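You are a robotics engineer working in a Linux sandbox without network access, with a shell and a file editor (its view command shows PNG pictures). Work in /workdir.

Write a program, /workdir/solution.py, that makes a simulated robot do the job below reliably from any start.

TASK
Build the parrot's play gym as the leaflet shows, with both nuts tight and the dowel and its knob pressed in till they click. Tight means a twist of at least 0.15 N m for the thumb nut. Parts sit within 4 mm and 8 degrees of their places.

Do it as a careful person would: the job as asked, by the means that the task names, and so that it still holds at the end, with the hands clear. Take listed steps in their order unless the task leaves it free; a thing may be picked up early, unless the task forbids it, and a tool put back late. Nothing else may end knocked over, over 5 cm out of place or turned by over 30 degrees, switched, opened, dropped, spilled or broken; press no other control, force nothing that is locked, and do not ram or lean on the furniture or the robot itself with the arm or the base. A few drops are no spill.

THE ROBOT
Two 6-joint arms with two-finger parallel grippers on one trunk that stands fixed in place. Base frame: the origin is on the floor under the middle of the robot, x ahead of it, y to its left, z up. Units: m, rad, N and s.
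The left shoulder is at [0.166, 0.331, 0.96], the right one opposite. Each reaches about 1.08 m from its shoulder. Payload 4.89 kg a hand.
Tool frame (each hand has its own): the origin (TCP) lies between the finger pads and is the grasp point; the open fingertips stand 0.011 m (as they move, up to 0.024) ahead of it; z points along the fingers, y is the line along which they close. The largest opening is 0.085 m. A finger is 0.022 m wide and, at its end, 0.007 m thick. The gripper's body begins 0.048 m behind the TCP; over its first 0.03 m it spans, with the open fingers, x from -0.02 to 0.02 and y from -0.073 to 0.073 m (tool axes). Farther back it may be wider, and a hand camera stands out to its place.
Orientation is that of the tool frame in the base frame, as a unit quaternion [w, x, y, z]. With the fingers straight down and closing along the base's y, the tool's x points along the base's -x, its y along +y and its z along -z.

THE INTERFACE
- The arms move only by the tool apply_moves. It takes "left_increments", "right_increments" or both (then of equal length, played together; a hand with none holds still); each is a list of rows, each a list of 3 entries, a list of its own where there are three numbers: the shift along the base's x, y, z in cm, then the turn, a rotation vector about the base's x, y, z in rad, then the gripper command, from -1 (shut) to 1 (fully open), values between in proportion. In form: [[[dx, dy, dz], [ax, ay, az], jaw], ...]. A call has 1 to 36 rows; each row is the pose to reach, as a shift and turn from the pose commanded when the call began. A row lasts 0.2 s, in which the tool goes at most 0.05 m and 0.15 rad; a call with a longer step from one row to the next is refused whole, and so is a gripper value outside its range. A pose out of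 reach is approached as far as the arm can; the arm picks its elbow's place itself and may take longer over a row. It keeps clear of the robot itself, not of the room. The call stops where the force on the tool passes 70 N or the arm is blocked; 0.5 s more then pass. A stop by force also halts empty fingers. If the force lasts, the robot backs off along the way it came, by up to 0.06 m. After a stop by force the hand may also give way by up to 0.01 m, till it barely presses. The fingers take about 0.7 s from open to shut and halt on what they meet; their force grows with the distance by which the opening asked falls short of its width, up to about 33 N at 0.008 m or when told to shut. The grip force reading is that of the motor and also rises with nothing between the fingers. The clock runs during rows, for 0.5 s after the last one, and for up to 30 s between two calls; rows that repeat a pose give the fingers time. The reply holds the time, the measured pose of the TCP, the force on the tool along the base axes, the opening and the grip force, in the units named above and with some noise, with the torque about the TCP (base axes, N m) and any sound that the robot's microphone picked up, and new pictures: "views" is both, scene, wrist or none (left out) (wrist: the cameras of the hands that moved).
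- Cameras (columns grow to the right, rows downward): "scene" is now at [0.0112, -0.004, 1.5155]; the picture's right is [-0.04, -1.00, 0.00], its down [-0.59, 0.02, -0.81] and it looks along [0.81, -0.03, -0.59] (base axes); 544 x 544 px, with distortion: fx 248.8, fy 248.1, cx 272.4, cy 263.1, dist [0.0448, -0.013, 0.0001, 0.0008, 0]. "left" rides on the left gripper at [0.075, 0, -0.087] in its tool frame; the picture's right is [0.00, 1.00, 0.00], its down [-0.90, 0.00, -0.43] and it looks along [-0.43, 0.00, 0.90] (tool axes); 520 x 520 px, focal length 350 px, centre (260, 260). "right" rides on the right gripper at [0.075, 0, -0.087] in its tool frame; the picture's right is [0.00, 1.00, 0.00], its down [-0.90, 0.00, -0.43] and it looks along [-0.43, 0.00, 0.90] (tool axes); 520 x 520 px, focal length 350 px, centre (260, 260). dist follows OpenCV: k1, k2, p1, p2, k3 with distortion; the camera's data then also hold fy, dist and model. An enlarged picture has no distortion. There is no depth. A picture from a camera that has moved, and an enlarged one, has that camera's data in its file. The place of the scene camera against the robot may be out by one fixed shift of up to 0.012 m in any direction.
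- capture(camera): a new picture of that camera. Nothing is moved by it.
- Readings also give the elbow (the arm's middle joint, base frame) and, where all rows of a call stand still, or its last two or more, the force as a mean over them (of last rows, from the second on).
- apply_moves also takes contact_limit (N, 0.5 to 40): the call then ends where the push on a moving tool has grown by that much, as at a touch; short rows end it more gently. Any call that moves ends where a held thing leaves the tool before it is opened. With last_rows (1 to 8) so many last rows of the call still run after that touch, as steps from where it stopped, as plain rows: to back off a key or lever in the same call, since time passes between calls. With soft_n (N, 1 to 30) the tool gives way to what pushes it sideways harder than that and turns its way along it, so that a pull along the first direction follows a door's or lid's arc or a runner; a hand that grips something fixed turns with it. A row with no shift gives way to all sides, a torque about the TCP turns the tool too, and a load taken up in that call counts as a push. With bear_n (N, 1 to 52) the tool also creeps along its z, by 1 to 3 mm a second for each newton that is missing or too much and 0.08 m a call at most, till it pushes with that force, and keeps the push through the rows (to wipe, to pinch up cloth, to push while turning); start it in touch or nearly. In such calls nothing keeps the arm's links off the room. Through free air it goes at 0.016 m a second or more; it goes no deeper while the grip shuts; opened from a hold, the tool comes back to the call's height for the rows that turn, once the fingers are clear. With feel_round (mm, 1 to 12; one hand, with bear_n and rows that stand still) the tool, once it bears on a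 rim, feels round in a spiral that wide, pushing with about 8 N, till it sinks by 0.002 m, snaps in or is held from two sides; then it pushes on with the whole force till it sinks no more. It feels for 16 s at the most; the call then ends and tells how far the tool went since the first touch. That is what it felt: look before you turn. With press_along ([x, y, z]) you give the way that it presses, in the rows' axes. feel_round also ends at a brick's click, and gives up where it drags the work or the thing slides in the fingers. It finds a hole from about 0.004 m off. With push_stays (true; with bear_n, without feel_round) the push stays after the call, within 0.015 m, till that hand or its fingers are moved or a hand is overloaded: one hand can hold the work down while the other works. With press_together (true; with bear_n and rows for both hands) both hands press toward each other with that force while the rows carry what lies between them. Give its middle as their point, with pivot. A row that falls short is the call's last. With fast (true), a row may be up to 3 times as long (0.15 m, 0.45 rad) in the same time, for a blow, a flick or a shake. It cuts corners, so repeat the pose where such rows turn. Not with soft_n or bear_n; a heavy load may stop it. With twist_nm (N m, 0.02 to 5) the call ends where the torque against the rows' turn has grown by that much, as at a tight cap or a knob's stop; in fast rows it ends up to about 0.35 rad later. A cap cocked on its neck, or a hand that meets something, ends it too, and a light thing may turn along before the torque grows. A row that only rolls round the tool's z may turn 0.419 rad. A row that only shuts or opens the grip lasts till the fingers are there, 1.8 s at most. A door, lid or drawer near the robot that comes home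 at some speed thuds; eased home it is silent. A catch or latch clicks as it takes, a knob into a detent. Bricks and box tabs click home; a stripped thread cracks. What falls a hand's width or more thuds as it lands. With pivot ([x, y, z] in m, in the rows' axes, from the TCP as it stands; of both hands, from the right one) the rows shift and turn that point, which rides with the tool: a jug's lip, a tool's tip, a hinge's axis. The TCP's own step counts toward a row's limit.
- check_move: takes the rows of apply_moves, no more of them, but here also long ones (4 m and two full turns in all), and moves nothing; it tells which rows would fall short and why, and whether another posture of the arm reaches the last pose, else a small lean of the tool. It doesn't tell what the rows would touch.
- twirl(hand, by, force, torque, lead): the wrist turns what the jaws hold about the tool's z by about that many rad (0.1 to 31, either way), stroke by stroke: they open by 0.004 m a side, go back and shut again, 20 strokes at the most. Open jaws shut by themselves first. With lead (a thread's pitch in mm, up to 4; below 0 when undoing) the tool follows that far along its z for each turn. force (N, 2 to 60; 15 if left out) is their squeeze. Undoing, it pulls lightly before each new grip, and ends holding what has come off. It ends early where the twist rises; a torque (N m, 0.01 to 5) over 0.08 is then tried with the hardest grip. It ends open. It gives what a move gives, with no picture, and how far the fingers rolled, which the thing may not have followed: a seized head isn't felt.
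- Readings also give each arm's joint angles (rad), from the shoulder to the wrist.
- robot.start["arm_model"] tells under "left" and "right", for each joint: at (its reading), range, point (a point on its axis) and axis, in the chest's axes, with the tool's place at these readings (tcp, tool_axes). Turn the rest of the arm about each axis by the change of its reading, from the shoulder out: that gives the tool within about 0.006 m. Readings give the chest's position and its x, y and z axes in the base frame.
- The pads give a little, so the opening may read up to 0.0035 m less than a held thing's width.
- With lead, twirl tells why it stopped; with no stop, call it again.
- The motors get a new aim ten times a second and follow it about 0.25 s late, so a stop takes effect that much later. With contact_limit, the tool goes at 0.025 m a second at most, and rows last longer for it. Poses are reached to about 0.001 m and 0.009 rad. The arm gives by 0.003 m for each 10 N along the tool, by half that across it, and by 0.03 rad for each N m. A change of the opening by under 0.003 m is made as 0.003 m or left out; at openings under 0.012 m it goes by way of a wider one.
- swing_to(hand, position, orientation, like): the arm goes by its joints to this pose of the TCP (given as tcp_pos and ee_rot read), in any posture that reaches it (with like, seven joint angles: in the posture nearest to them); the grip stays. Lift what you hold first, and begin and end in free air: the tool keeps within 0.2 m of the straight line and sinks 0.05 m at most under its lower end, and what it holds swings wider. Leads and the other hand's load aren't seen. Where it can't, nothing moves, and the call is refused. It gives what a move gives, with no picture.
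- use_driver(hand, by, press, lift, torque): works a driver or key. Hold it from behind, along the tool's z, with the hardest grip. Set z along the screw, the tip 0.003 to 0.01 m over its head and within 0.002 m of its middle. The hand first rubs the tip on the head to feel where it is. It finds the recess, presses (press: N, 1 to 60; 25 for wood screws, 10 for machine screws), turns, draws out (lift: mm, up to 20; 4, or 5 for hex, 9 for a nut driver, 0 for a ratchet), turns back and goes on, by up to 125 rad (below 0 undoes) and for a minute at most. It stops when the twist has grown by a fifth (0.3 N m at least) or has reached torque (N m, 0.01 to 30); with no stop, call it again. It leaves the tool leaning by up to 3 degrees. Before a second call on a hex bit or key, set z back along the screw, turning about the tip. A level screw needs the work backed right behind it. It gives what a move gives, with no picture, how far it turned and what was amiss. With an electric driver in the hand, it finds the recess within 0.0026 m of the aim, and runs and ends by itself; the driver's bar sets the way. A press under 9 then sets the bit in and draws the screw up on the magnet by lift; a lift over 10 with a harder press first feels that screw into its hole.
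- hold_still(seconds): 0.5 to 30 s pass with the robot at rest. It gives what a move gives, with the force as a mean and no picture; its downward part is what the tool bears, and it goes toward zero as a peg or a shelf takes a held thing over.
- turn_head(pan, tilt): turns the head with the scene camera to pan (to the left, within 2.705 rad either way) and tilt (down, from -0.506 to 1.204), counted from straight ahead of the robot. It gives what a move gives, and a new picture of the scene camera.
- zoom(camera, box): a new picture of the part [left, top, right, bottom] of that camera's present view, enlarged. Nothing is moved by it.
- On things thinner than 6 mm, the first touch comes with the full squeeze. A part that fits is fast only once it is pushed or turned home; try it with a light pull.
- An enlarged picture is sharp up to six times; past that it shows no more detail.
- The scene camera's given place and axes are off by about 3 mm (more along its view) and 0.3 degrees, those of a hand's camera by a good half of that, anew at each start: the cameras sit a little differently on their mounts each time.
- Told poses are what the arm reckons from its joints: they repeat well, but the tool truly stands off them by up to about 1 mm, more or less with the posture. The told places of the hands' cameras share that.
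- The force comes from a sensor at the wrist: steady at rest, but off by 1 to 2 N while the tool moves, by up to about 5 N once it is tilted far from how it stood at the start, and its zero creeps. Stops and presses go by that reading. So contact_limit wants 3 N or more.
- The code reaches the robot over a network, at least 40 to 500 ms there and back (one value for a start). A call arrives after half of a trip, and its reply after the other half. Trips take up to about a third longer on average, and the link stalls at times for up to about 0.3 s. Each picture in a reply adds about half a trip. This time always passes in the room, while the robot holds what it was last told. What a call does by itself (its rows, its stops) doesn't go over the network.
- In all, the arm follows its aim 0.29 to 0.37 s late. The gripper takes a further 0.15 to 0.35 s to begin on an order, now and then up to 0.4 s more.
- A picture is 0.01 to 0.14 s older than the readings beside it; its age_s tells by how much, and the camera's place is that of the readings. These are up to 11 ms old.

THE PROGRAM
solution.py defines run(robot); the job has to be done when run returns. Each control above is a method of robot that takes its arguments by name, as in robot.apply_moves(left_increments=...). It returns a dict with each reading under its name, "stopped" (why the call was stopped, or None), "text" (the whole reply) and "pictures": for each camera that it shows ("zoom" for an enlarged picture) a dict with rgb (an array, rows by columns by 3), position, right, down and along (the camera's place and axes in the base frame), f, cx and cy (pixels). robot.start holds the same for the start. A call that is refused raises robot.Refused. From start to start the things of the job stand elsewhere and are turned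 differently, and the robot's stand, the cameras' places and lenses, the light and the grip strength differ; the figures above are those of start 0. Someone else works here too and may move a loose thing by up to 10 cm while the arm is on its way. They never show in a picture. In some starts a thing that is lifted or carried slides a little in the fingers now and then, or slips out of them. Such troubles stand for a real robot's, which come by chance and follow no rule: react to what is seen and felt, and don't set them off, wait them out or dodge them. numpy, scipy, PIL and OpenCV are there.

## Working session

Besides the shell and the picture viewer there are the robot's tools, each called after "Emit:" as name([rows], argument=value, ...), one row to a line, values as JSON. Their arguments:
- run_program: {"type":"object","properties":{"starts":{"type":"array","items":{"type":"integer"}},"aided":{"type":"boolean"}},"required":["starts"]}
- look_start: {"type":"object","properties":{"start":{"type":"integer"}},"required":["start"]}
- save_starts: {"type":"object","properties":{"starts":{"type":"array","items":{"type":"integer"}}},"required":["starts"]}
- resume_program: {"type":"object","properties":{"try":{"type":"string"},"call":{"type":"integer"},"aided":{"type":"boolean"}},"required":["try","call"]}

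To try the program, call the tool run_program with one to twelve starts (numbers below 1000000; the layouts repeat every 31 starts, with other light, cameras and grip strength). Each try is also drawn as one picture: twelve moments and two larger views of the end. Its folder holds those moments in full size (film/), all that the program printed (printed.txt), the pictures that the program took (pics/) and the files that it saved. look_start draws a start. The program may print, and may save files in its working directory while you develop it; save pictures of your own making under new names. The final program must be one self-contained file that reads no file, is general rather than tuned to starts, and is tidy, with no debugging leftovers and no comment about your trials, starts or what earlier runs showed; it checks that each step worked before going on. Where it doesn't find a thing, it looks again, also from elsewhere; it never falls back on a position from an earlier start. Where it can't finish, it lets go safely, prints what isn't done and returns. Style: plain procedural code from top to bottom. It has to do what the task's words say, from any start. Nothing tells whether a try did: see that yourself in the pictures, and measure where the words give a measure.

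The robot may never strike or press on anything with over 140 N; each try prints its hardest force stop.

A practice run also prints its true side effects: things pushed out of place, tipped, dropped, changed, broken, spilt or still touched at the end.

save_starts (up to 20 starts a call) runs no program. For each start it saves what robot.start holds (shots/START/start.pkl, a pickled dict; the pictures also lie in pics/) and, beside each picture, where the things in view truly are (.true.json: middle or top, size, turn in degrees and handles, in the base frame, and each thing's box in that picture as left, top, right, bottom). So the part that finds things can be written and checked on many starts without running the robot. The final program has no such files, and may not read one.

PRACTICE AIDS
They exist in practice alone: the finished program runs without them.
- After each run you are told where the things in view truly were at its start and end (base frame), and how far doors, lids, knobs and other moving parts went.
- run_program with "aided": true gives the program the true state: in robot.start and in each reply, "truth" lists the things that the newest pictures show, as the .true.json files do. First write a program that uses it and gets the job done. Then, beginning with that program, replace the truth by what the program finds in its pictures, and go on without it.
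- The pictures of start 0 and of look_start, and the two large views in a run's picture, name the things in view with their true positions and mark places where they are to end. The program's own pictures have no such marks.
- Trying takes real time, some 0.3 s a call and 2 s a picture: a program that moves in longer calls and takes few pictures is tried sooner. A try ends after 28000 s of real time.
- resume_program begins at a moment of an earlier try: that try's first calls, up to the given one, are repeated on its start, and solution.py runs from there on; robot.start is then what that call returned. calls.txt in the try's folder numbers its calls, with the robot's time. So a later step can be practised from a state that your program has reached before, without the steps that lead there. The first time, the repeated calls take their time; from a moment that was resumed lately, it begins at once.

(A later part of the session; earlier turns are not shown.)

```bash
cd /workdir && cat src/50_finding.py src/60_survey.py
```

```text
# ---------------------------------------------------------------- taking pictures

TINTS = {"table": (0, 0), "wood": (0.37, -0.17), "red": (1.1, 0.07), "yellow": (0.33, -0.66), "green": (-0.3, -0.35),
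         "blue": (-0.16, 0.62), "purple": (0.52, 0.68), "orange": (0.76, -0.45),
         "grey": (0.19, 0.12)}       # log(red / green) and log(blue / green), less those of the table top


def told_pose(picture):
    axes = np.c_[picture["right"], picture["down"], picture["along"]]
    return pose(picture["position"], Rotation.from_matrix(axes).as_rotvec())


def as_view(camera, picture):
    view = dict(camera=camera, rgb=picture["rgb"], f=picture["f"], told=told_pose(picture), before=[],
                centre=np.array([picture["cx"], picture["cy"]]) - 0.5)
    view["T"] = view["told"] @ JOB["correction"][camera]
    if camera in HANDS:
        view["tool"] = view["told"] @ inverse(JOB["mount"][camera])
        pads, body = hand_shapes(in_mm(reading(camera, "opening")), False)
        view["before"] = [(pads, view["tool"], 1.2 * MM), (body, view["tool"], 1.5 * MM)]
    return view


def lens(camera, T=None):
    """The camera's whole view, without a picture; for a hand's camera, as from the tool pose T."""
    picture = JOB["lens"][camera]
    view = as_view(camera, picture)
    if camera in HANDS:
        T = tool(camera) if T is None else T
        view.update(T=T @ JOB["mount"][camera] @ JOB["correction"][camera],
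                    before=[(shape, T, grow) for shape, _, grow in view["before"]])
    return view


def look(camera, points=None, margin=0.012):
    """A picture of these points, enlarged as far as they allow."""
    whole = lens(camera)
    size = whole["rgb"].shape[0]
    if points is None:
        return as_view(camera, call("capture", camera=camera)["pictures"][camera])
    pixels, depth = project(whole, points)
    pad = margin * whole["f"] / np.median(depth)
    low, high = np.clip(pixels.min(0) - pad, 0, size), np.clip(pixels.max(0) + pad, 0, size)
    width = int(np.clip((high - low).max(), size / 5.5, size - 2))
    left, top = np.clip((low + high - width) / 2, 0, size - width).astype(int).tolist()
    return as_view(camera, call("zoom", camera=camera, box=[left, top, left + width, top + width])["pictures"]["zoom"])


def viewpoint(hand, target, distance, yaw, pitch):
    """The tool pose from which the hand's camera has the target just clear of the fingers."""
    T = pointing((0, 0, 0), yaw, pitch)
    return shifted(T, target - apply(T @ JOB["mount"][hand], distance * unit([0, -0.12, 1])))


def tints(view):
    """The index into TINTS of each pixel, and its brightness against the table's."""
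    if "tints" not in view:
        logs = np.log(blurred(view, 0.7)[0] + 4)
        values = np.dstack([logs[..., 0] - logs[..., 1], logs[..., 2] - logs[..., 1], logs.max(2)])
        green = (values[..., 0] < -0.08) & (values[..., 0] > -0.4) & (values[..., 1] < 0.03) & (values[..., 1] > -0.3)
        if green.mean() > 0.12 or view["camera"] not in JOB["table tint"]:
            JOB["table tint"][view["camera"]] = np.median(values[green], 0) if green.any() else [-0.2, -0.13, 4.55]
        values -= JOB["table tint"][view["camera"]]
        apart = np.stack([np.hypot(values[..., 0] - a, values[..., 1] - b) for a, b in TINTS.values()])
        view["tints"], view["off tint"] = (apart.argmin(0), values[..., 2]), apart.min(0)
    return view["tints"]


def painted(view, colour, within=9.0):
    """Which pixels have this colour."""
    index, light = tints(view)
    mask = index == list(TINTS).index("grey" if colour in ("white", "steel") else colour)
    mask &= view["off tint"] < within
    if colour == "white":
        return mask & (light > 0.3)
    return mask & (light > -0.75) if colour == "steel" else mask


def silhouette(view, shape, T):
    mask = np.zeros(view["rgb"].shape[:2], np.uint8)
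    for corners in shape["corners"]:
        pixels, depth = project(view, apply(T, corners))
        if depth.min() > 0.02:
            cv2.fillConvexPoly(mask, cv2.convexHull(np.round(pixels).astype(np.int32)), 1)
    return mask > 0


def colour_share(view, thing, T, others):
    """How much of the thing is in sight at this pose, and how much of that has its colour."""
    points = apply(T, 0.85 * thing["shape"]["skin"] + 0.15 * thing["shape"]["cores"])
    points = points[::1 + len(points) // 300]
    seen = in_sight(view, points, others)
    if not seen.any():
        return 0.0, 0.0
    u, v = np.round(project(view, points[seen])[0]).astype(int).T
    return seen.mean(), painted(view, thing["colour"])[v, u].mean()


# ---------------------------------------------------------------- finding things

def resting(thing, upright_only=False):
    """The ways in which the thing can lie on a level at the origin, with the turn that repeats each."""
    ways = []
    for T, period in KINDS[thing["kind"]]["rests"][:1 if upright_only else None]:
        cloud = apply(T, thing["shape"]["cloud"])
        ways.append((shifted(T, [*-(cloud.min(0) + cloud.max(0))[:2] / 2, -cloud[:, 2].min()]), period))
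    return ways


def level_under(points):
    """The height of the table, or of the board that lies on it, at these places."""
    level = np.full(np.shape(points)[:-1], JOB["table"])
    for board in (THINGS["base"], THINGS["rack"]):
        if board["T"] is not None:
            high = shapes()[board["kind"]]["high"]
            over = (np.abs(apply(inverse(board["T"]), points)[..., :2]) < high[:2]).all(-1)
            level = np.where(over, JOB["table"] + high[2], level)
    return level


def likeness(name, T, view, moves=FLAT_MOVES, trust=None):
    """Fit the thing from this pose; returns the pose and how well the picture bears it out (0 to 1)."""
    thing, others = THINGS[name], solids([name])
    others = [solid for solid in others if solid[0]["size"] > 0.06
              or np.linalg.norm(apply(solid[1], solid[0]["middle"]) - apply(T, thing["shape"]["middle"])) > 0.012]
    T, share, count = refine(thing["shape"], T, [view], moves, others, trust)
    in_view, coloured = colour_share(view, thing, T, others)
    if count < 15 or in_view < 0.2:
        return T, 0.0
    return T, share * min(1.0, coloured / KINDS[thing["kind"]]["tinted"]) * min(1.0, 0.6 + in_view)


def find_in(view, name):
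    """Search the whole view for a thing; returns its likeliest pose and likeness."""
    thing, others = THINGS[name], solids([name])
    shape, mask, upright_only = thing["shape"], painted(view, thing["colour"]), not thing["fell"]
    for other_name, known in THINGS.items():
        lies_on = not upright_only and other_name in ("base", "rack")
        if other_name != name and known["T"] is not None and not lies_on and (
                known["colour"] == thing["colour"] or known["kind"] in ("leaflet", "cup", "nut")):
            mask = mask & ~(cv2.dilate(silhouette(view, known["shape"], known["T"]).astype(np.uint8), np.ones((7, 7))) > 0)
    mask = cv2.morphologyEx(mask.astype(np.uint8), cv2.MORPH_OPEN, np.ones((3, 3)))
    count, blobs, stats, _ = cv2.connectedComponentsWithStats(cv2.morphologyEx(mask, cv2.MORPH_CLOSE, np.ones((5, 5))))
    best = (None, 0.0)
    for blob in 1 + np.argsort(-stats[1:, 4])[:8]:
        pixels = np.argwhere(blobs == blob)[:, ::-1]
        level = level_under(on_level(view, pixels.mean(0), JOB["table"] + 0.025))
        for rest, period in resting(thing, upright_only):
            spots = on_level(view, pixels, level + apply(rest, shape["middle"])[2])
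            middle = (spots.min(0) + spots.max(0)) / 2
            scale = view["f"] / project(view, middle)[1]
            if not on_table(middle) or len(pixels) < 0.12 * KINDS[thing["kind"]]["area"] * (scale * MM) ** 2:
                continue
            extent = np.ptp(spots, axis=0)[:2] / 2
            spans = np.minimum(np.abs(extent.max() - shape["size"]) + 0.15 * shape["size"] + 0.008, 0.2) * np.ones(2)
            step = float(np.clip(shape["size"] / 25, 1.5 * MM, 4 * MM))
            yaws = np.arange(0, period, np.degrees(2 * step / shape["size"])) if period else [0]
            guesses = [pose([*middle[:2], level]) @ spin(Z, yaw) @ rest for yaw in yaws]
            for T in search(shape, guesses, view, MOVES[:2], spans, step, others):
                T = refine(shape, T, [view], FLAT_MOVES, others, reaches=(2 * step / MM, step / MM))[0]
                best = max(best, likeness(name, T, view), key=lambda found: found[1])
    return best


def on_table(point, margin=0.0):
    return cv2.pointPolygonTest(JOB["table outline"], (float(point[0]), float(point[1])), True) > margin


# ---------------------------------------------------------------- the first look round

def add_thing(name, kind_name, colour, shape=None, **more):
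    THINGS[name] = dict(kind=kind_name, colour=colour, shape=shape or shapes()[kind_name], T=None, last=None,
                        hand=None, on="rack" if name in RACK_PLACES else None, fell=False, done=False, **more)


def set_up(robot):
    JOB.clear()
    THINGS.clear()
    start = robot.start
    JOB.update({"robot": robot, "reading": start, "lens": start["pictures"], "table": TABLE_GUESS, "table tint": {},
                "correction": {camera: np.eye(4) for camera in CAMERAS}, "right end": -2.0, "clicked": False,
                "free force": {}})
    JOB["aim"] = {hand: tool(hand) for hand in HANDS}
    JOB["jaw"] = {hand: FULL_OPENING for hand in HANDS}
    JOB["mount"] = {hand: inverse(tool(hand)) @ told_pose(start["pictures"][hand]) for hand in HANDS}
    add_thing("base", "base", "wood")
    for name, kind_name, colour, seat, mates, entry in leaflet_steps():
        add_thing(name, kind_name, colour, seat=pose((seat + BASE_TOP * Z) * MM), mates=mates, entry=entry * MM,
                  stop=STOPS.get(kind_name, 0) * MM)
    add_thing("rack", "rack", "wood", loaded_rack())


def largest_patch(mask):
    """The corners of the convex hull of the mask's largest patch, or None."""
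    mask = cv2.morphologyEx(mask.astype(np.uint8), cv2.MORPH_OPEN, np.ones((3, 3)))
    patches = cv2.findContours(mask, cv2.RETR_EXTERNAL, cv2.CHAIN_APPROX_SIMPLE)[0]
    return cv2.convexHull(max(patches, key=cv2.contourArea)) if patches else None


def find_table():
    """Find the table top's outline; returns a view of all of it."""
    view = look("scene", box((0.5, 1.4), (-0.8, 0.8), [JOB["table"]]))
    top = painted(view, "table", 0.12) & (tints(view)[1] > -0.7)
    hull = largest_patch(cv2.morphologyEx(top.astype(np.uint8), cv2.MORPH_CLOSE, np.ones((5, 5))))
    if hull is None:
        raise Mishap("no table is in sight")
    JOB["table outline"] = on_level(view, hull[:, 0], JOB["table"])[:, :2].astype(np.float32)
    JOB["right end"] = JOB["table outline"][:, 1].min() - 0.15
    return view


def find_leaflet(view):
    """Enter the leaflet, and the room behind it where its stand is, as a thing to keep clear of."""
    corners = project(view, np.c_[JOB["table outline"], np.full(len(JOB["table outline"]), JOB["table"])])[0]
    over_table = cv2.fillConvexPoly(np.zeros(view["rgb"].shape[:2], np.uint8), corners.astype(np.int32), 1)
    paper = painted(view, "white") & (cv2.erode(over_table, np.ones((11, 11))) > 0)
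    hull = largest_patch(cv2.morphologyEx(paper.astype(np.uint8), cv2.MORPH_CLOSE, np.ones((7, 7))))
    if hull is None or cv2.contourArea(hull) < 300:
        return
    spots = on_level(view, hull[:, 0], JOB["table"])
    feet = np.array([spots[(spots @ [2, s, 0]).argmin()] for s in (1, -1)])
    across = unit(feet[1] - feet[0])
    back = np.cross(across, Z)
    T = frame(back, across, Z, feet.mean(0))
    half = np.linalg.norm(feet[1] - feet[0]) / MM / 2 + 8
    add_thing("leaflet", "leaflet", "white", make_shape(
        [slab([(-6, 0), (-6, 8), (150, 275), (260, 275), (260, 0)], (-half, half), [0, 2, 1])], spacing=50, mesh=15))
    THINGS["leaflet"]["T"] = T


def table_tiles():
    """Enlarged scene pictures that cover the table between them."""
    low, high = JOB["table outline"].min(0), JOB["table outline"].max(0)
    for y in np.linspace(low[1] + 0.24, high[1] - 0.24, 3):
        yield look("scene", box((low[0], high[0] - 0.15), (y - 0.24, y + 0.24), [JOB["table"]]))


def find_board(name, overview):
    """Find the base or the rack, first roughly and then in an enlarged picture."""
    board = THINGS[name]
    for view in itertools.chain([overview], table_tiles()):
        T = find_in(view, name)[0]
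        if T is not None:
            close = look("scene", apply(T, box((-0.14, 0.14), (-0.18, 0.18), (0, 0.15 if name == "rack" else 0))))
            T, score = find_in(close, name)
            if score > 0.3:
                board["T"] = T
                return close
    raise Mishap(f"the {name} is not to be seen")


def loaded_rack():
    """The rack and all that stands in it as one shape."""
    return make_shape([corners / MM for corners in shapes()["rack"]["corners"]]
                      + [corners / MM + [*place, RACK_TOP] for name, place in RACK_PLACES.items()
                         if THINGS[name]["on"] == "rack" for corners in THINGS[name]["shape"]["corners"]], spacing=4, mesh=10)


def calibrate(views):
    """Fit the base's pose and the cameras' true seats to pictures of the base from several sides."""
    base, others = THINGS["base"], solids(["base"])
    base_moves = MOVES[[0, 1, 2, 5]]
    seat_trust = {camera: [10 * MM if camera == "scene" else 2 * MM] * 3 + [0.005] * 3 for camera in CAMERAS}
    trust = np.r_[[0.1] * 4, np.ravel([seat_trust[camera] for camera in CAMERAS]), [0.3 * MM] * 3 * len(views)]
    amounts, start = np.zeros(len(trust)), base["T"]
    for reach in (4, 2.5, 1.5, 1, 0.7, 0.5):
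        terms = []
        for k, view in enumerate(views):
            seat, own = 4 + 6 * CAMERAS.index(view["camera"]), 22 + 3 * k
            axes = np.kron(np.eye(2), view["T"][:3, :3].T)
            if reach == 4:
                edges = outline(base["shape"], view["base"], view, others)
            else:
                edges = outline(base["shape"], base["T"], view, others)
            offsets, sure, slack = edge_terms(view, edges, reach)
            rates = np.zeros((len(offsets), len(trust)))
            rates[:, :4] = edge_rates(view, edges, base_moves, start[:3, 3])
            rates[:, seat:seat + 6] = -edge_rates(view, edges, axes, view["T"][:3, 3])
            rates[:, own:own + 3] = -edge_rates(view, edges, MOVES[:3], start[:3, 3])
            if reach == 4:
                offsets = offsets + rates[:, :4] @ [*(view["base"] - start)[:3, 3], turn_between(start, view["base"])[2]]
            terms.append((rates, offsets, sure * (0.02 if view["camera"] == "scene" else 0.2), slack * (10 if reach == 4 else 1)))
        amounts += robust_step(*map(np.concatenate, zip(*terms)), trust, amounts)[0]
        base["T"] = moved(start, base_moves, amounts[:4], start[:3, 3])
        for k, camera in enumerate(CAMERAS):
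            JOB["correction"][camera] = pose(amounts[4 + 6 * k:7 + 6 * k], amounts[7 + 6 * k:10 + 6 * k])
        for k, view in enumerate(views):
            view["T"] = shifted(view["told"] @ JOB["correction"][view["camera"]], amounts[22 + 3 * k:25 + 3 * k])
    JOB["table"] = base["T"][2, 3]


def view_base(hand):
    """Pictures of the base's near part, with the hand turned several ways."""
    side, base, views = 1 if hand == "left" else -1, THINGS["base"], []
    for yaw, pitch, distance in ((-60, 0, 0.26), (30, 10, 0.2), (130, -25, 0.26), (-20, 15, 0.16)):
        target = apply(base["T"], np.array([-40, 60 * side, BASE_TOP]) * MM)
        bearing = np.degrees(np.arctan2(target[1] - 0.42 * side, target[0] - 0.06))
        for farther in (0, 0.04, 0.08, 0.12, 0.18):
            T = drawn_in(hand, viewpoint(hand, target, distance + farther, bearing + yaw * side, pitch))
            if in_reach(hand, T) and hand_room(hand, T, FULL_OPENING, solids(), 0.04) >= 0.04 and route(hand, T):
                travel(hand, T)
                view = look(hand)
                T = search(base["shape"], [base["T"]], view, FLAT_MOVES, [0.024, 0.024, 0.004], 2 * MM, solids(["base"]))
                if T:
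                    view["base"], share, _ = refine(base["shape"], T[0], [view], MOVES[[0, 1, 2, 5]], solids(["base"]),
                                                    reaches=(4, 2.5, 1.5, 1))
                    views += [view] * bool(share > 0.4)
                break
    if len(views) < 2:
        raise Mishap(f"the {hand} hand's camera does not make out the base")
    return views


def survey():
    """Find the table, the boards and the parts, and learn how the cameras truly sit."""
    for hand in HANDS:
        above = shifted(tool(hand), Z * max(0.0, PARKED[hand][2, 3] - tool(hand)[2, 3]))
        glide(hand, line(tool(hand), above) + sweep(hand, above, PARKED[hand]))
    JOB["lens"] = dict(JOB["lens"], scene=call("turn_head", pan=0.0, tilt=0.72)["pictures"]["scene"])
    overview = find_table()
    find_leaflet(overview)
    base_view = find_board("base", overview)
    base_view["base"] = THINGS["base"]["T"]
    rack_view = find_board("rack", overview)
    calibrate([base_view] + view_base("right") + view_base("left"))
    park("left")
    for view in (overview, rack_view):
        view["T"] = view["told"] @ JOB["correction"]["scene"]
    find_table()
    find_leaflet(overview)
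    rack = THINGS["rack"]
    rack["T"] = None
    rack.update(T=find_in(rack_view, "rack")[0], shape=shapes()["rack"])
    for name, place in RACK_PLACES.items():
        THINGS[name]["T"] = rack["T"] @ pose(np.array([*place, RACK_TOP]) * MM)
    find_loose_parts()


def find_loose_parts():
    tiles = list(table_tiles())
    for name in sorted(THINGS, key=lambda name: THINGS[name]["kind"] == "nut"):
        if THINGS[name]["T"] is None:
            T, score = max((find_in(view, name) for view in tiles), key=lambda found: found[1])
            if score > FOUND:
                THINGS[name]["T"] = T
    nuts = [THINGS["left nut"], THINGS["right nut"]]
    if all(nut["T"] is not None for nut in nuts) and nuts[0]["T"][1, 3] < nuts[1]["T"][1, 3]:
        nuts[0]["T"], nuts[1]["T"] = nuts[1]["T"], nuts[0]["T"]
```

```bash
cd /workdir && cat src/70_planning.py src/75_looking.py
```

```text
# ---------------------------------------------------------------- choosing grips

@functools.lru_cache(maxsize=None)
def grips(kind_name):
    """The ways to hold a kind of part: tool poses in the part's frame, their widths and their costs."""
    shape, found = shapes()[kind_name], []
    offsets = np.array(list(itertools.product((0, -7, 7), [0], (3.5, 5, 7, 11, 17))))
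    pad = box(np.arange(-10, 11, 2.5), (1, -1), -np.arange(1, 37, 2.5))
    for point, closing, width, extra in KINDS[kind_name]["pinches"]:
        down = unit(closing * closing[2] - Z)
        for angle in range(-180, 180, 10):
            start = frame(np.cross(closing, down), closing, down, np.array(point) * MM) @ spin(Y, angle)
            touch, bite = [depth_outside(shape, apply(start, (offsets[:, None] + pad * [1, y, 1]).reshape(-1, 3) * MM))
                           .min(1).reshape(len(offsets), -1) < 0 for y in (width / 2 - 0.4, width / 2 + 0.9)]
            for offset, touched in zip(offsets[~bite.any(1)], touch[~bite.any(1)]):
                if touched.sum() >= 4:
                    spread = np.sqrt(pad[touched][:, [0, 2]].var(0).sum())
                    found.append((start @ pose(offset * MM - Z * reach_of_tips(width * MM)), width * MM,
                                  extra + 4 / (spread + 0.5) + 0.03 * abs(offset[0]) + 1.5 / offset[2]))
    return [np.array(column) for column in zip(*found)]


def pose_costs(hand, at, lift):
    """How awkward tool poses are, from which the tool must also rise by lift; inf where out of reach."""
    stance = posture(hand, at)
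    stretch = np.maximum(stance["stretch"], posture(hand, shifted(at, Z * lift))["stretch"])
    tilt = np.degrees(np.arccos(np.clip(-at[..., 2, 2], -1, 1)))
    cost = ((tilt / 50) ** 2 + np.maximum(0, stretch - 0.775) / 0.04 + 0.15 * np.abs(stance["roll"])
            + 0.8 * np.maximum(0, at[..., 2, 0]))
    return np.where((stretch < MAX_STRETCH - 0.002) & (tilt < 76), cost, np.inf)


def site(name, T, lift, skew=0):
    """A pose at which the part is to be taken or left, with a first cost of each grip and turn there.

    With a skew (degrees) the fingers come down that far askew, and turn the part as they close."""
    thing = THINGS[name]
    held, widths, _ = grips(thing["kind"])
    gripped = turned(T, Z * np.radians(skew), apply(T, thing["shape"]["middle"]))
    at = (gripped @ KINDS[thing["kind"]]["turns"])[None] @ held[:, None]
    gap = FINGER_GAP + 0.6 * MM * abs(skew)
    lowest = (at[..., 2, 3] + reach_of_tips(widths)[:, None] * at[..., 2, 2] - 0.011 * np.abs(at[..., 2, 0])
              - ((widths[:, None] + gap) / 2 + 0.007) * np.abs(at[..., 2, 1]))
    floor = apply(T, thing["shape"]["cloud"])[:, 2].min()
    if thing["kind"] in ("perch", "rung"):
        floor = level_under(at[..., :3, 3] + 0.02 * at[..., :3, 2])
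    over_floor = (lowest - floor) / MM
    usable = (over_floor > 1.5) & (at[..., 2, 2] < -0.2)
    costs = {hand: np.full(usable.shape, np.inf) for hand in HANDS}
    for hand in HANDS:
        costs[hand][usable] = (pose_costs(hand, at[usable], lift) + 0.5 * np.maximum(0, 2.5 - over_floor[usable])
                               + abs(skew) / 15)
    return dict(name=name, T=T, gripped=gripped, gap=gap, lift=lift, at=at, costs=costs, hovers={})


def way_out(hand, name, T, at, opening, spare=AMPLE_ROOM):
    """A clear way for the open hand from the part at T: the pose where it ends and its clearance."""
    others, part = solids([name]), [(THINGS[name]["shape"], T, 0.0)]
    best = (None, 0.0)
    for way in (-at[:3, 2], unit(Z - at[:3, 2]), Z):
        least = spare
        for distance in np.arange(0.012, 0.2, 0.012):
            U = shifted(at, way * distance)
            least = hand_room(hand, U, opening, others, least) if in_reach(hand, U) else 0.0
            if least <= best[1] or min(room(shape, U, part, 2 * MM) for shape in hand_shapes(in_mm(opening))) < 2 * MM:
                break
            if distance > 0.03 and all(hand_room(hand, U, o, part + others, 0.01) >= 0.01 for o in (0.0, opening)):
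                best = U, least
                break
        if best[1] >= spare:
            break
    return best


def access(hand, place, at, width):
    """For the tool pose at which a part is held at a site: where the empty hand hovers, and the least clearance."""
    name, opening = place["name"], width + place["gap"]
    others, part = solids([name]), [(THINGS[name]["shape"], place["T"], 0.0)]
    if min(room(hand_shapes(in_mm(o))[1], at, part, 2 * MM) for o in (width, opening)) < 2 * MM:
        return None, 0.0
    spare = hand_room(hand, at, opening, others, AMPLE_ROOM)
    for height in np.linspace(0, place["lift"], int(place["lift"] / 0.015) + 2):
        if spare > LEAST_ROOM:
            spare = hand_room(hand, shifted(at, Z * height), width, others, spare)
    return way_out(hand, name, place["T"], at, opening, spare) if spare > LEAST_ROOM else (None, 0.0)


def check_site(place, hand, grip, turn):
    """Add to a first cost what the lack of room makes of it."""
    hover, spare = access(hand, place, place["at"][grip, turn], grips(THINGS[place["name"]]["kind"])[1][grip])
    place["hovers"][hand, grip, turn] = hover
    place["costs"][hand][grip, turn] += (AMPLE_ROOM - spare) / (3 * MM) if spare > LEAST_ROOM else np.inf


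def totals(source, target):
    own = grips(THINGS[source["name"]]["kind"])[2]
    return np.array([own + source["costs"][hand].min(1) + target["costs"][hand].min(1) for hand in HANDS])


def choose_grip(source, target, patience=1500):
    """The best hand and grip to bring the part from one site to the other, or None."""
    _, widths, own = grips(THINGS[source["name"]]["kind"])
    total, best = totals(source, target), None
    for count in range(patience):
        side, grip = np.unravel_index(total.argmin(), total.shape)
        if total[side, grip] >= (best["cost"] - 0.01 * count if best else np.inf):
            break
        hand = HANDS[side]
        keys = [(hand, grip, place["costs"][hand][grip].argmin()) for place in (source, target)]
        unchecked = [(place, key) for place, key in zip((source, target), keys) if key not in place["hovers"]]
        if unchecked:
            check_site(unchecked[-1][0], *unchecked[-1][1])
            total[side, grip] = own[grip] + source["costs"][hand][grip].min() + target["costs"][hand][grip].min()
        else:
            best = dict(hand=hand, cost=total[side, grip], width=widths[grip], source=source, target=target,
                        hover=source["hovers"][keys[0]], take=source["at"][keys[0][1:]],
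                        leave=target["at"][keys[1][1:]])
    return best


def free_spots(name, count):
    """Roomy places on the table or on the bare base, where both hands can get at a part."""
    shape = THINGS[name]["shape"]
    spots = box(np.arange(0.6, 0.95, 0.025), np.arange(-0.25, 0.26, 0.025), [0])
    spots[:, 2] = level_under(spots)
    spare = np.array([min(0.06, cv2.pointPolygonTest(JOB["table outline"], tuple(spot[:2]), True) - 0.03) for spot in spots])
    for other_name, known in THINGS.items():
        if known["T"] is not None and other_name != name:
            outline_xy = cv2.convexHull(apply(known["T"], known["shape"]["cloud"])[:, :2].astype(np.float32))
            apart = np.array([-cv2.pointPolygonTest(outline_xy, tuple(spot[:2]), True) for spot in spots])
            spare = np.minimum(spare, np.abs(apart) if other_name == "base" else apart)
            if other_name == "base":
                holes = apply(known["T"], known["shape"]["points"][known["shape"]["owner"] < 0])
                if shape["size"] < 0.05:
                    spare = np.minimum(spare, np.linalg.norm(spots[:, None, :2] - holes[:, :2], axis=2).min(1) + 0.005)
                spare[[any(np.linalg.norm(apply(inverse(known["T"]), spot)[:2] / MM - hole) < 25 for hole in CUP_HOLES)
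                       for spot in spots]] = 0
    far = np.hypot(spots[:, 0] - 0.06, np.abs(spots[:, 1]) + 0.42)
    worth, chosen = np.where(spare > 0.022, np.minimum(spare, 0.045) - 0.12 * far, -np.inf), []
    while len(chosen) < count and worth.max() > -np.inf:
        chosen.append(spots[worth.argmax()])
        worth[np.linalg.norm(spots - chosen[-1], axis=1) < 0.06] = -np.inf
    return chosen


def rest_sites(name):
    """Sites at which the part can be laid down for a while."""
    thing = THINGS[name]
    if name == "perch":
        for y in (-0.02, 0.01, -0.06):
            T = THINGS["base"]["T"] @ pose((-0.07, y, BASE_TOP * MM)) @ spin(Z, 90)
            if room(thing["shape"], T, solids([name, "base"]), 0.005) >= 0.005:
                yield site(name, T, LIFT_OFF)
    ways = resting(thing)[thing["kind"] in ("post", "side", "dowel"):]
    for spot, (rest, period) in itertools.product(free_spots(name, 5), ways):
        for yaw in np.arange(0, period or 1, 30):
            T = pose(spot) @ spin(Z, yaw) @ rest
            feet = apply(T, thing["shape"]["cloud"])
            steady = (level_under(feet) == spot[2]).all() and all(on_table(p, 0.03) for p in feet[::1 + len(feet) // 40])
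            if steady and room(thing["shape"], shifted(T, Z * 0.008), solids([name]), 0.007) >= 0.007:
                yield site(name, T, LIFT_OFF)


def seat_pose(name, height=0.0):
    """Where the part belongs, raised by a height, going by how the base and its mates truly stand."""
    thing, base = THINGS[name], THINGS["base"]["T"]
    T = base @ shifted(thing["seat"], Z * height)
    if not thing["mates"]:
        return T
    mates = [THINGS[mate] for mate in thing["mates"]]
    anchors = [(thing["seat"][0, 3], mate["seat"][1, 3], thing["seat"][2, 3] + height) for mate in mates]
    found = np.array([apply(mate["T"] @ inverse(mate["seat"]), anchor) for mate, anchor in zip(mates, anchors)])
    yaw = np.degrees(np.arctan2(*(found[0] - found[-1])[1::-1])) - 90 if len(mates) > 1 else heading(T)
    return pose([*found.mean(0)[:2], T[2, 3]]) @ spin(Z, yaw)


def plan_detour(name, source, seat, best=None):
    """A plan that lays the part down where a better grip can be had, if that beats the best so far."""
    bounds = [(totals(source, rest).min() + totals(rest, seat).min(), rest) for rest in rest_sites(name)]
    for bound, rest in sorted(bounds, key=lambda pair: pair[0])[:25]:
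        if bound >= (best["cost"] - (not best["final"]) if best else np.inf):
            break
        first = choose_grip(source, rest, 500)
        second = first and choose_grip(rest, seat, 500)
        if second and (best is None or first["cost"] + second["cost"] < best["cost"]):
            best = dict(first, final=False, cost=first["cost"] + second["cost"])
    return best


def seat_site(name):
    """The part's seat as a site; a nut's grip has to leave the arm a good swing clockwise."""
    seat = site(name, seat_pose(name), THINGS[name]["entry"] + HOVER)
    for costs in seat["costs"].values() if THINGS[name]["kind"] == "nut" else ():
        ahead = np.cumprod([np.roll(costs < np.inf, k, axis=1) for k in range(8)], axis=0).sum(0)
        costs[:] = np.where(ahead > 3, 0.5 * costs + 0.6 * (8 - ahead), np.inf)
    return seat


def plan_move(name, straight=True):
    """How to bring the part to its seat, or else to a place from where that can be done; None if there's no way."""
    thing = THINGS[name]
    lift = thing["entry"] + HOVER if thing["on"] else LIFT_OFF
    source, seat = site(name, thing["T"], lift), seat_site(name)
    best = choose_grip(source, seat) if straight else None
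    best = best and dict(best, final=True)
    if best is None or best["cost"] > AWKWARD:
        best = plan_detour(name, source, seat, best)
    for skew in (15, -15, 30, -30, 45, -45) if best is None and not thing["on"] else ():
        askew = site(name, thing["T"], lift, skew)
        if room(thing["shape"], shifted(askew["gripped"], Z * 3 * MM), solids([name]), 2 * MM) >= 2 * MM:
            best = plan_detour(name, askew, seat, best)
    return best


# ---------------------------------------------------------------- looking again

def sight(view, name):
    """Measure a thing anew about where it is believed to stand; False if it isn't there."""
    thing = THINGS[name]
    moves = MOVES[:2] if len(KINDS[thing["kind"]]["turns"]) == ROUND and lean(thing["T"]) % 179 < 5 else FLAT_MOVES
    starts = search(thing["shape"], [thing["T"]], view, moves, (0.006, 0.006, 0.003), MM, solids([name]))
    T, score = max((likeness(name, T, view, moves) for T in [thing["T"]] + starts), key=lambda found: found[1])
    if score > FOUND and thing["on"] == "rack":
        settle("rack", shifted(THINGS["rack"]["T"], apply(T, (0, 0, 0)) - thing["T"][:3, 3]))
    if score > FOUND:
        thing["T"] = T
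    return score > FOUND


def vantage(hand, target, distance):
    """Tool poses from which the hand's camera has the target in sight, steepest view first."""
    others, found = solids(), []
    for yaw, pitch in itertools.product(range(-180, 180, 30), (-45, -25, 0, 20)):
        T = viewpoint(hand, target, distance, yaw, pitch)
        cost = pose_costs(hand, T, 0.0)
        if cost < np.inf and in_sight(lens(hand, T), target[None] + 0.01 * Z, others)[0]:
            found.append((cost + abs(pitch + 25) / 25, T))
    return (T for _, T in sorted(found, key=lambda pair: pair[0])
            if hand_room(hand, T, FULL_OPENING, others, 0.025) >= 0.025)


def look_at(target, distance):
    """A hand's picture of a place, or None if neither hand can get one."""
    for hand in sorted(HANDS, key=lambda hand: (hand == "left") != (target[1] > 0)):
        for T in itertools.islice(vantage(hand, target, distance), 3) if held_by(hand) is None else ():
            park(other(hand))
            if route(hand, T):
                travel(hand, T)
                return look(hand)
    return None


def hidden_places(name):
    """Places on the table to search from above: first the last known one, then what the head can't see."""
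    low, high = JOB["table outline"].min(0) + 0.05, JOB["table outline"].max(0) - 0.05
    spots = box(np.arange(low[0], min(high[0], 1.16), 0.02), np.arange(low[1], high[1], 0.02), [0])
    spots[:, 2] = level_under(spots) + 0.012
    others = solids([name])
    spots = spots[[all(near_depth(shape, T, spot[None], MM) > 0 for shape, T, _ in others) for spot in spots]]
    worth = np.where(in_sight(lens("scene"), spots, others), 0.03, 1.0)
    if THINGS[name]["last"] is not None:
        worth *= 1 + 20 * np.exp(-np.linalg.norm(spots[:, :2] - THINGS[name]["last"][:2, 3], axis=1) / 0.08)
    near = np.linalg.norm(spots[:, None, :2] - spots[:, :2], axis=2) < 0.11
    for _ in range(14):
        best = (near @ worth).argmax()
        yield spots[best]
        worth[near[best]] *= 0.01


def locate(name, places=14):
    """Search for a part with the head's camera, then from above with the hands'; False if it isn't found."""
    thing = THINGS[name]
    thing.update(last=thing["last"] if thing["T"] is None else thing["T"], T=None, on=None, done=False)
    for hand in HANDS:
        park(hand)
    T, score = max((find_in(view, name) for view in table_tiles()), key=lambda found: found[1])
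    for spot in itertools.islice(hidden_places(name), places):
        if score > 1.4 * FOUND:
            break
        view = look_at(spot if score < 0.5 * FOUND else apply(T, thing["shape"]["middle"]), 0.3)
        T, score = find_in(view, name) if view else (T, 0.0)
        if score > FOUND:
            break
    if score > FOUND:
        thing["T"] = T
    return score > FOUND


def locate_board(name):
    """Find the base or the rack again, with all that stands on it."""
    for hand in HANDS:
        park(hand)
    board, riders = THINGS[name], [thing for thing in THINGS.values() if thing["on"] == name]
    places = [inverse(board["T"]) @ thing["T"] for thing in riders]
    before = board["T"]
    for thing in riders + [board]:
        thing["T"] = None
    try:
        board["shape"] = loaded_rack() if name == "rack" else board["shape"]
        find_board(name, find_table())
    finally:
        board.update(shape=shapes()[name], T=before if board["T"] is None else board["T"])
        for thing, place in zip(riders, places):
            thing["T"] = board["T"] @ place


def fit_in_hand(view, name):
    """See how the part sits between the pads: as it was taken, slid down, or swung round as well."""
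    thing, others = THINGS[name], solids()
    start, closing = view["tool"] @ thing["in_hand"], view["tool"][:3, 1]
    up = unit(Z - closing * closing[2])
    moves = np.kron(np.eye(2), [np.cross(closing, up), up, closing])[[0, 1, 5, 2, 3, 4]]

    def best_fit(guesses, trust):
        fits = [refine(thing["shape"], T, [view], moves, others, trust) for T in guesses]
        return max([(share * count / (count + 5), T) for T, share, count in fits] + [(0.0, start)], key=lambda fit: fit[0])

    lowered = [shifted(start, -up * drop) for drop in np.arange(0.002, 0.032, 0.0025)]
    fits = [best_fit([start], (1.2 * MM, 0.2 * MM, 0.003, 0.7 * MM, 0.003, 0.003)),
            best_fit(lowered, (0.5 * MM, 2 * MM, 0.002, 0.7 * MM, 0.003, 0.003))]
    if max(share for share, _ in fits) < 0.85:
        swung = [turned(T, closing * angle, view["tool"][:3, 3])
                 for T in [start] + lowered[1::3] for angle in np.radians(np.arange(-45, 46, 3))]
        fits.append(best_fit(search(thing["shape"], swung, view, moves[:2], (0.006, 0.004), MM, others, 8),
                             (4 * MM, 4 * MM, 0.05, 0.7 * MM, 0.02, 0.02)))
    JOB["fits"] = fits
    share, T = fits[np.argmax([share - doubt for (share, _), doubt in zip(fits, (0, 0.06, 9.16))])]
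    thing.update(T=T, in_hand=inverse(view["tool"]) @ T)
    return share


def fit_base(view, held=()):
    """Measure the base anew if enough of it is in the view; False if it isn't where it was."""
    base, others = THINGS["base"], solids(["base"]) + list(held)
    T, share, count = refine(base["shape"], base["T"], [view], FLAT_MOVES, others, (3 * MM, 3 * MM, 0.01),
                             (4, 2.5, 1.5, 0.8, 0.5))
    if count >= 60 and share > 0.4:
        settle("base", T)
    return count < 60 or share > 0.4


def fit_mate(view, name, held=()):
    """Measure how a built-in part leans; only the dowel can do so by much."""
    thing, others = THINGS[name], solids([name]) + list(held)
    foot = thing["T"][:3, 3]
    moves = np.array([[*np.cross(foot - apply(thing["T"], thing["shape"]["middle"]), axis), *axis] for axis in (X, Y)]
                     + list(MOVES[:2]))
    away = unit(np.cross(Z, foot - view["T"][:3, 3]))
    leans, give = ((0, -1, 1, -2, 2, -3, 3, -4, 4), 0.03) if name == "dowel" else ((0,), 0.008)
    fits = [refine(thing["shape"], turned(thing["T"], away * np.radians(angle), foot), [view], moves, others,
                   (give, give, 0.4 * MM, 0.4 * MM), (3, 1.5, 1, 0.7, 0.5)) for angle in leans]
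    T, share, count = max(fits, key=lambda fit: fit[1] - 0.015 * lean(fit[0]))
    if count >= 20 and share > 0.35:
        thing["T"] = T


def inspect(view, name):
    """Measure how a part sits at its seat; True if it is home, False if it is askew or isn't there."""
    thing = THINGS[name]
    fit_base(view)
    trust = (0.7 * MM, 0.7 * MM, 2 * MM, 0.02, 0.02, 0.03)
    heights = np.arange(0, thing["entry"] + 0.006, 0.003)
    fits = [likeness(name, seat_pose(name, height), view, MOVES, trust) for height in heights]
    JOB["fits"] = fits
    T, score = max(fits, key=lambda fit: fit[1] + 0.05 * (fit is fits[0]))
    home = score > FOUND and abs(T[2, 3] - seat_pose(name)[2, 3]) < 2.8 * MM
    if score > FOUND:
        thing.update(T=seat_pose(name) if home else T, on="base")
    else:
        thing.update(T=None, on=None, fell=True)
    return home
```

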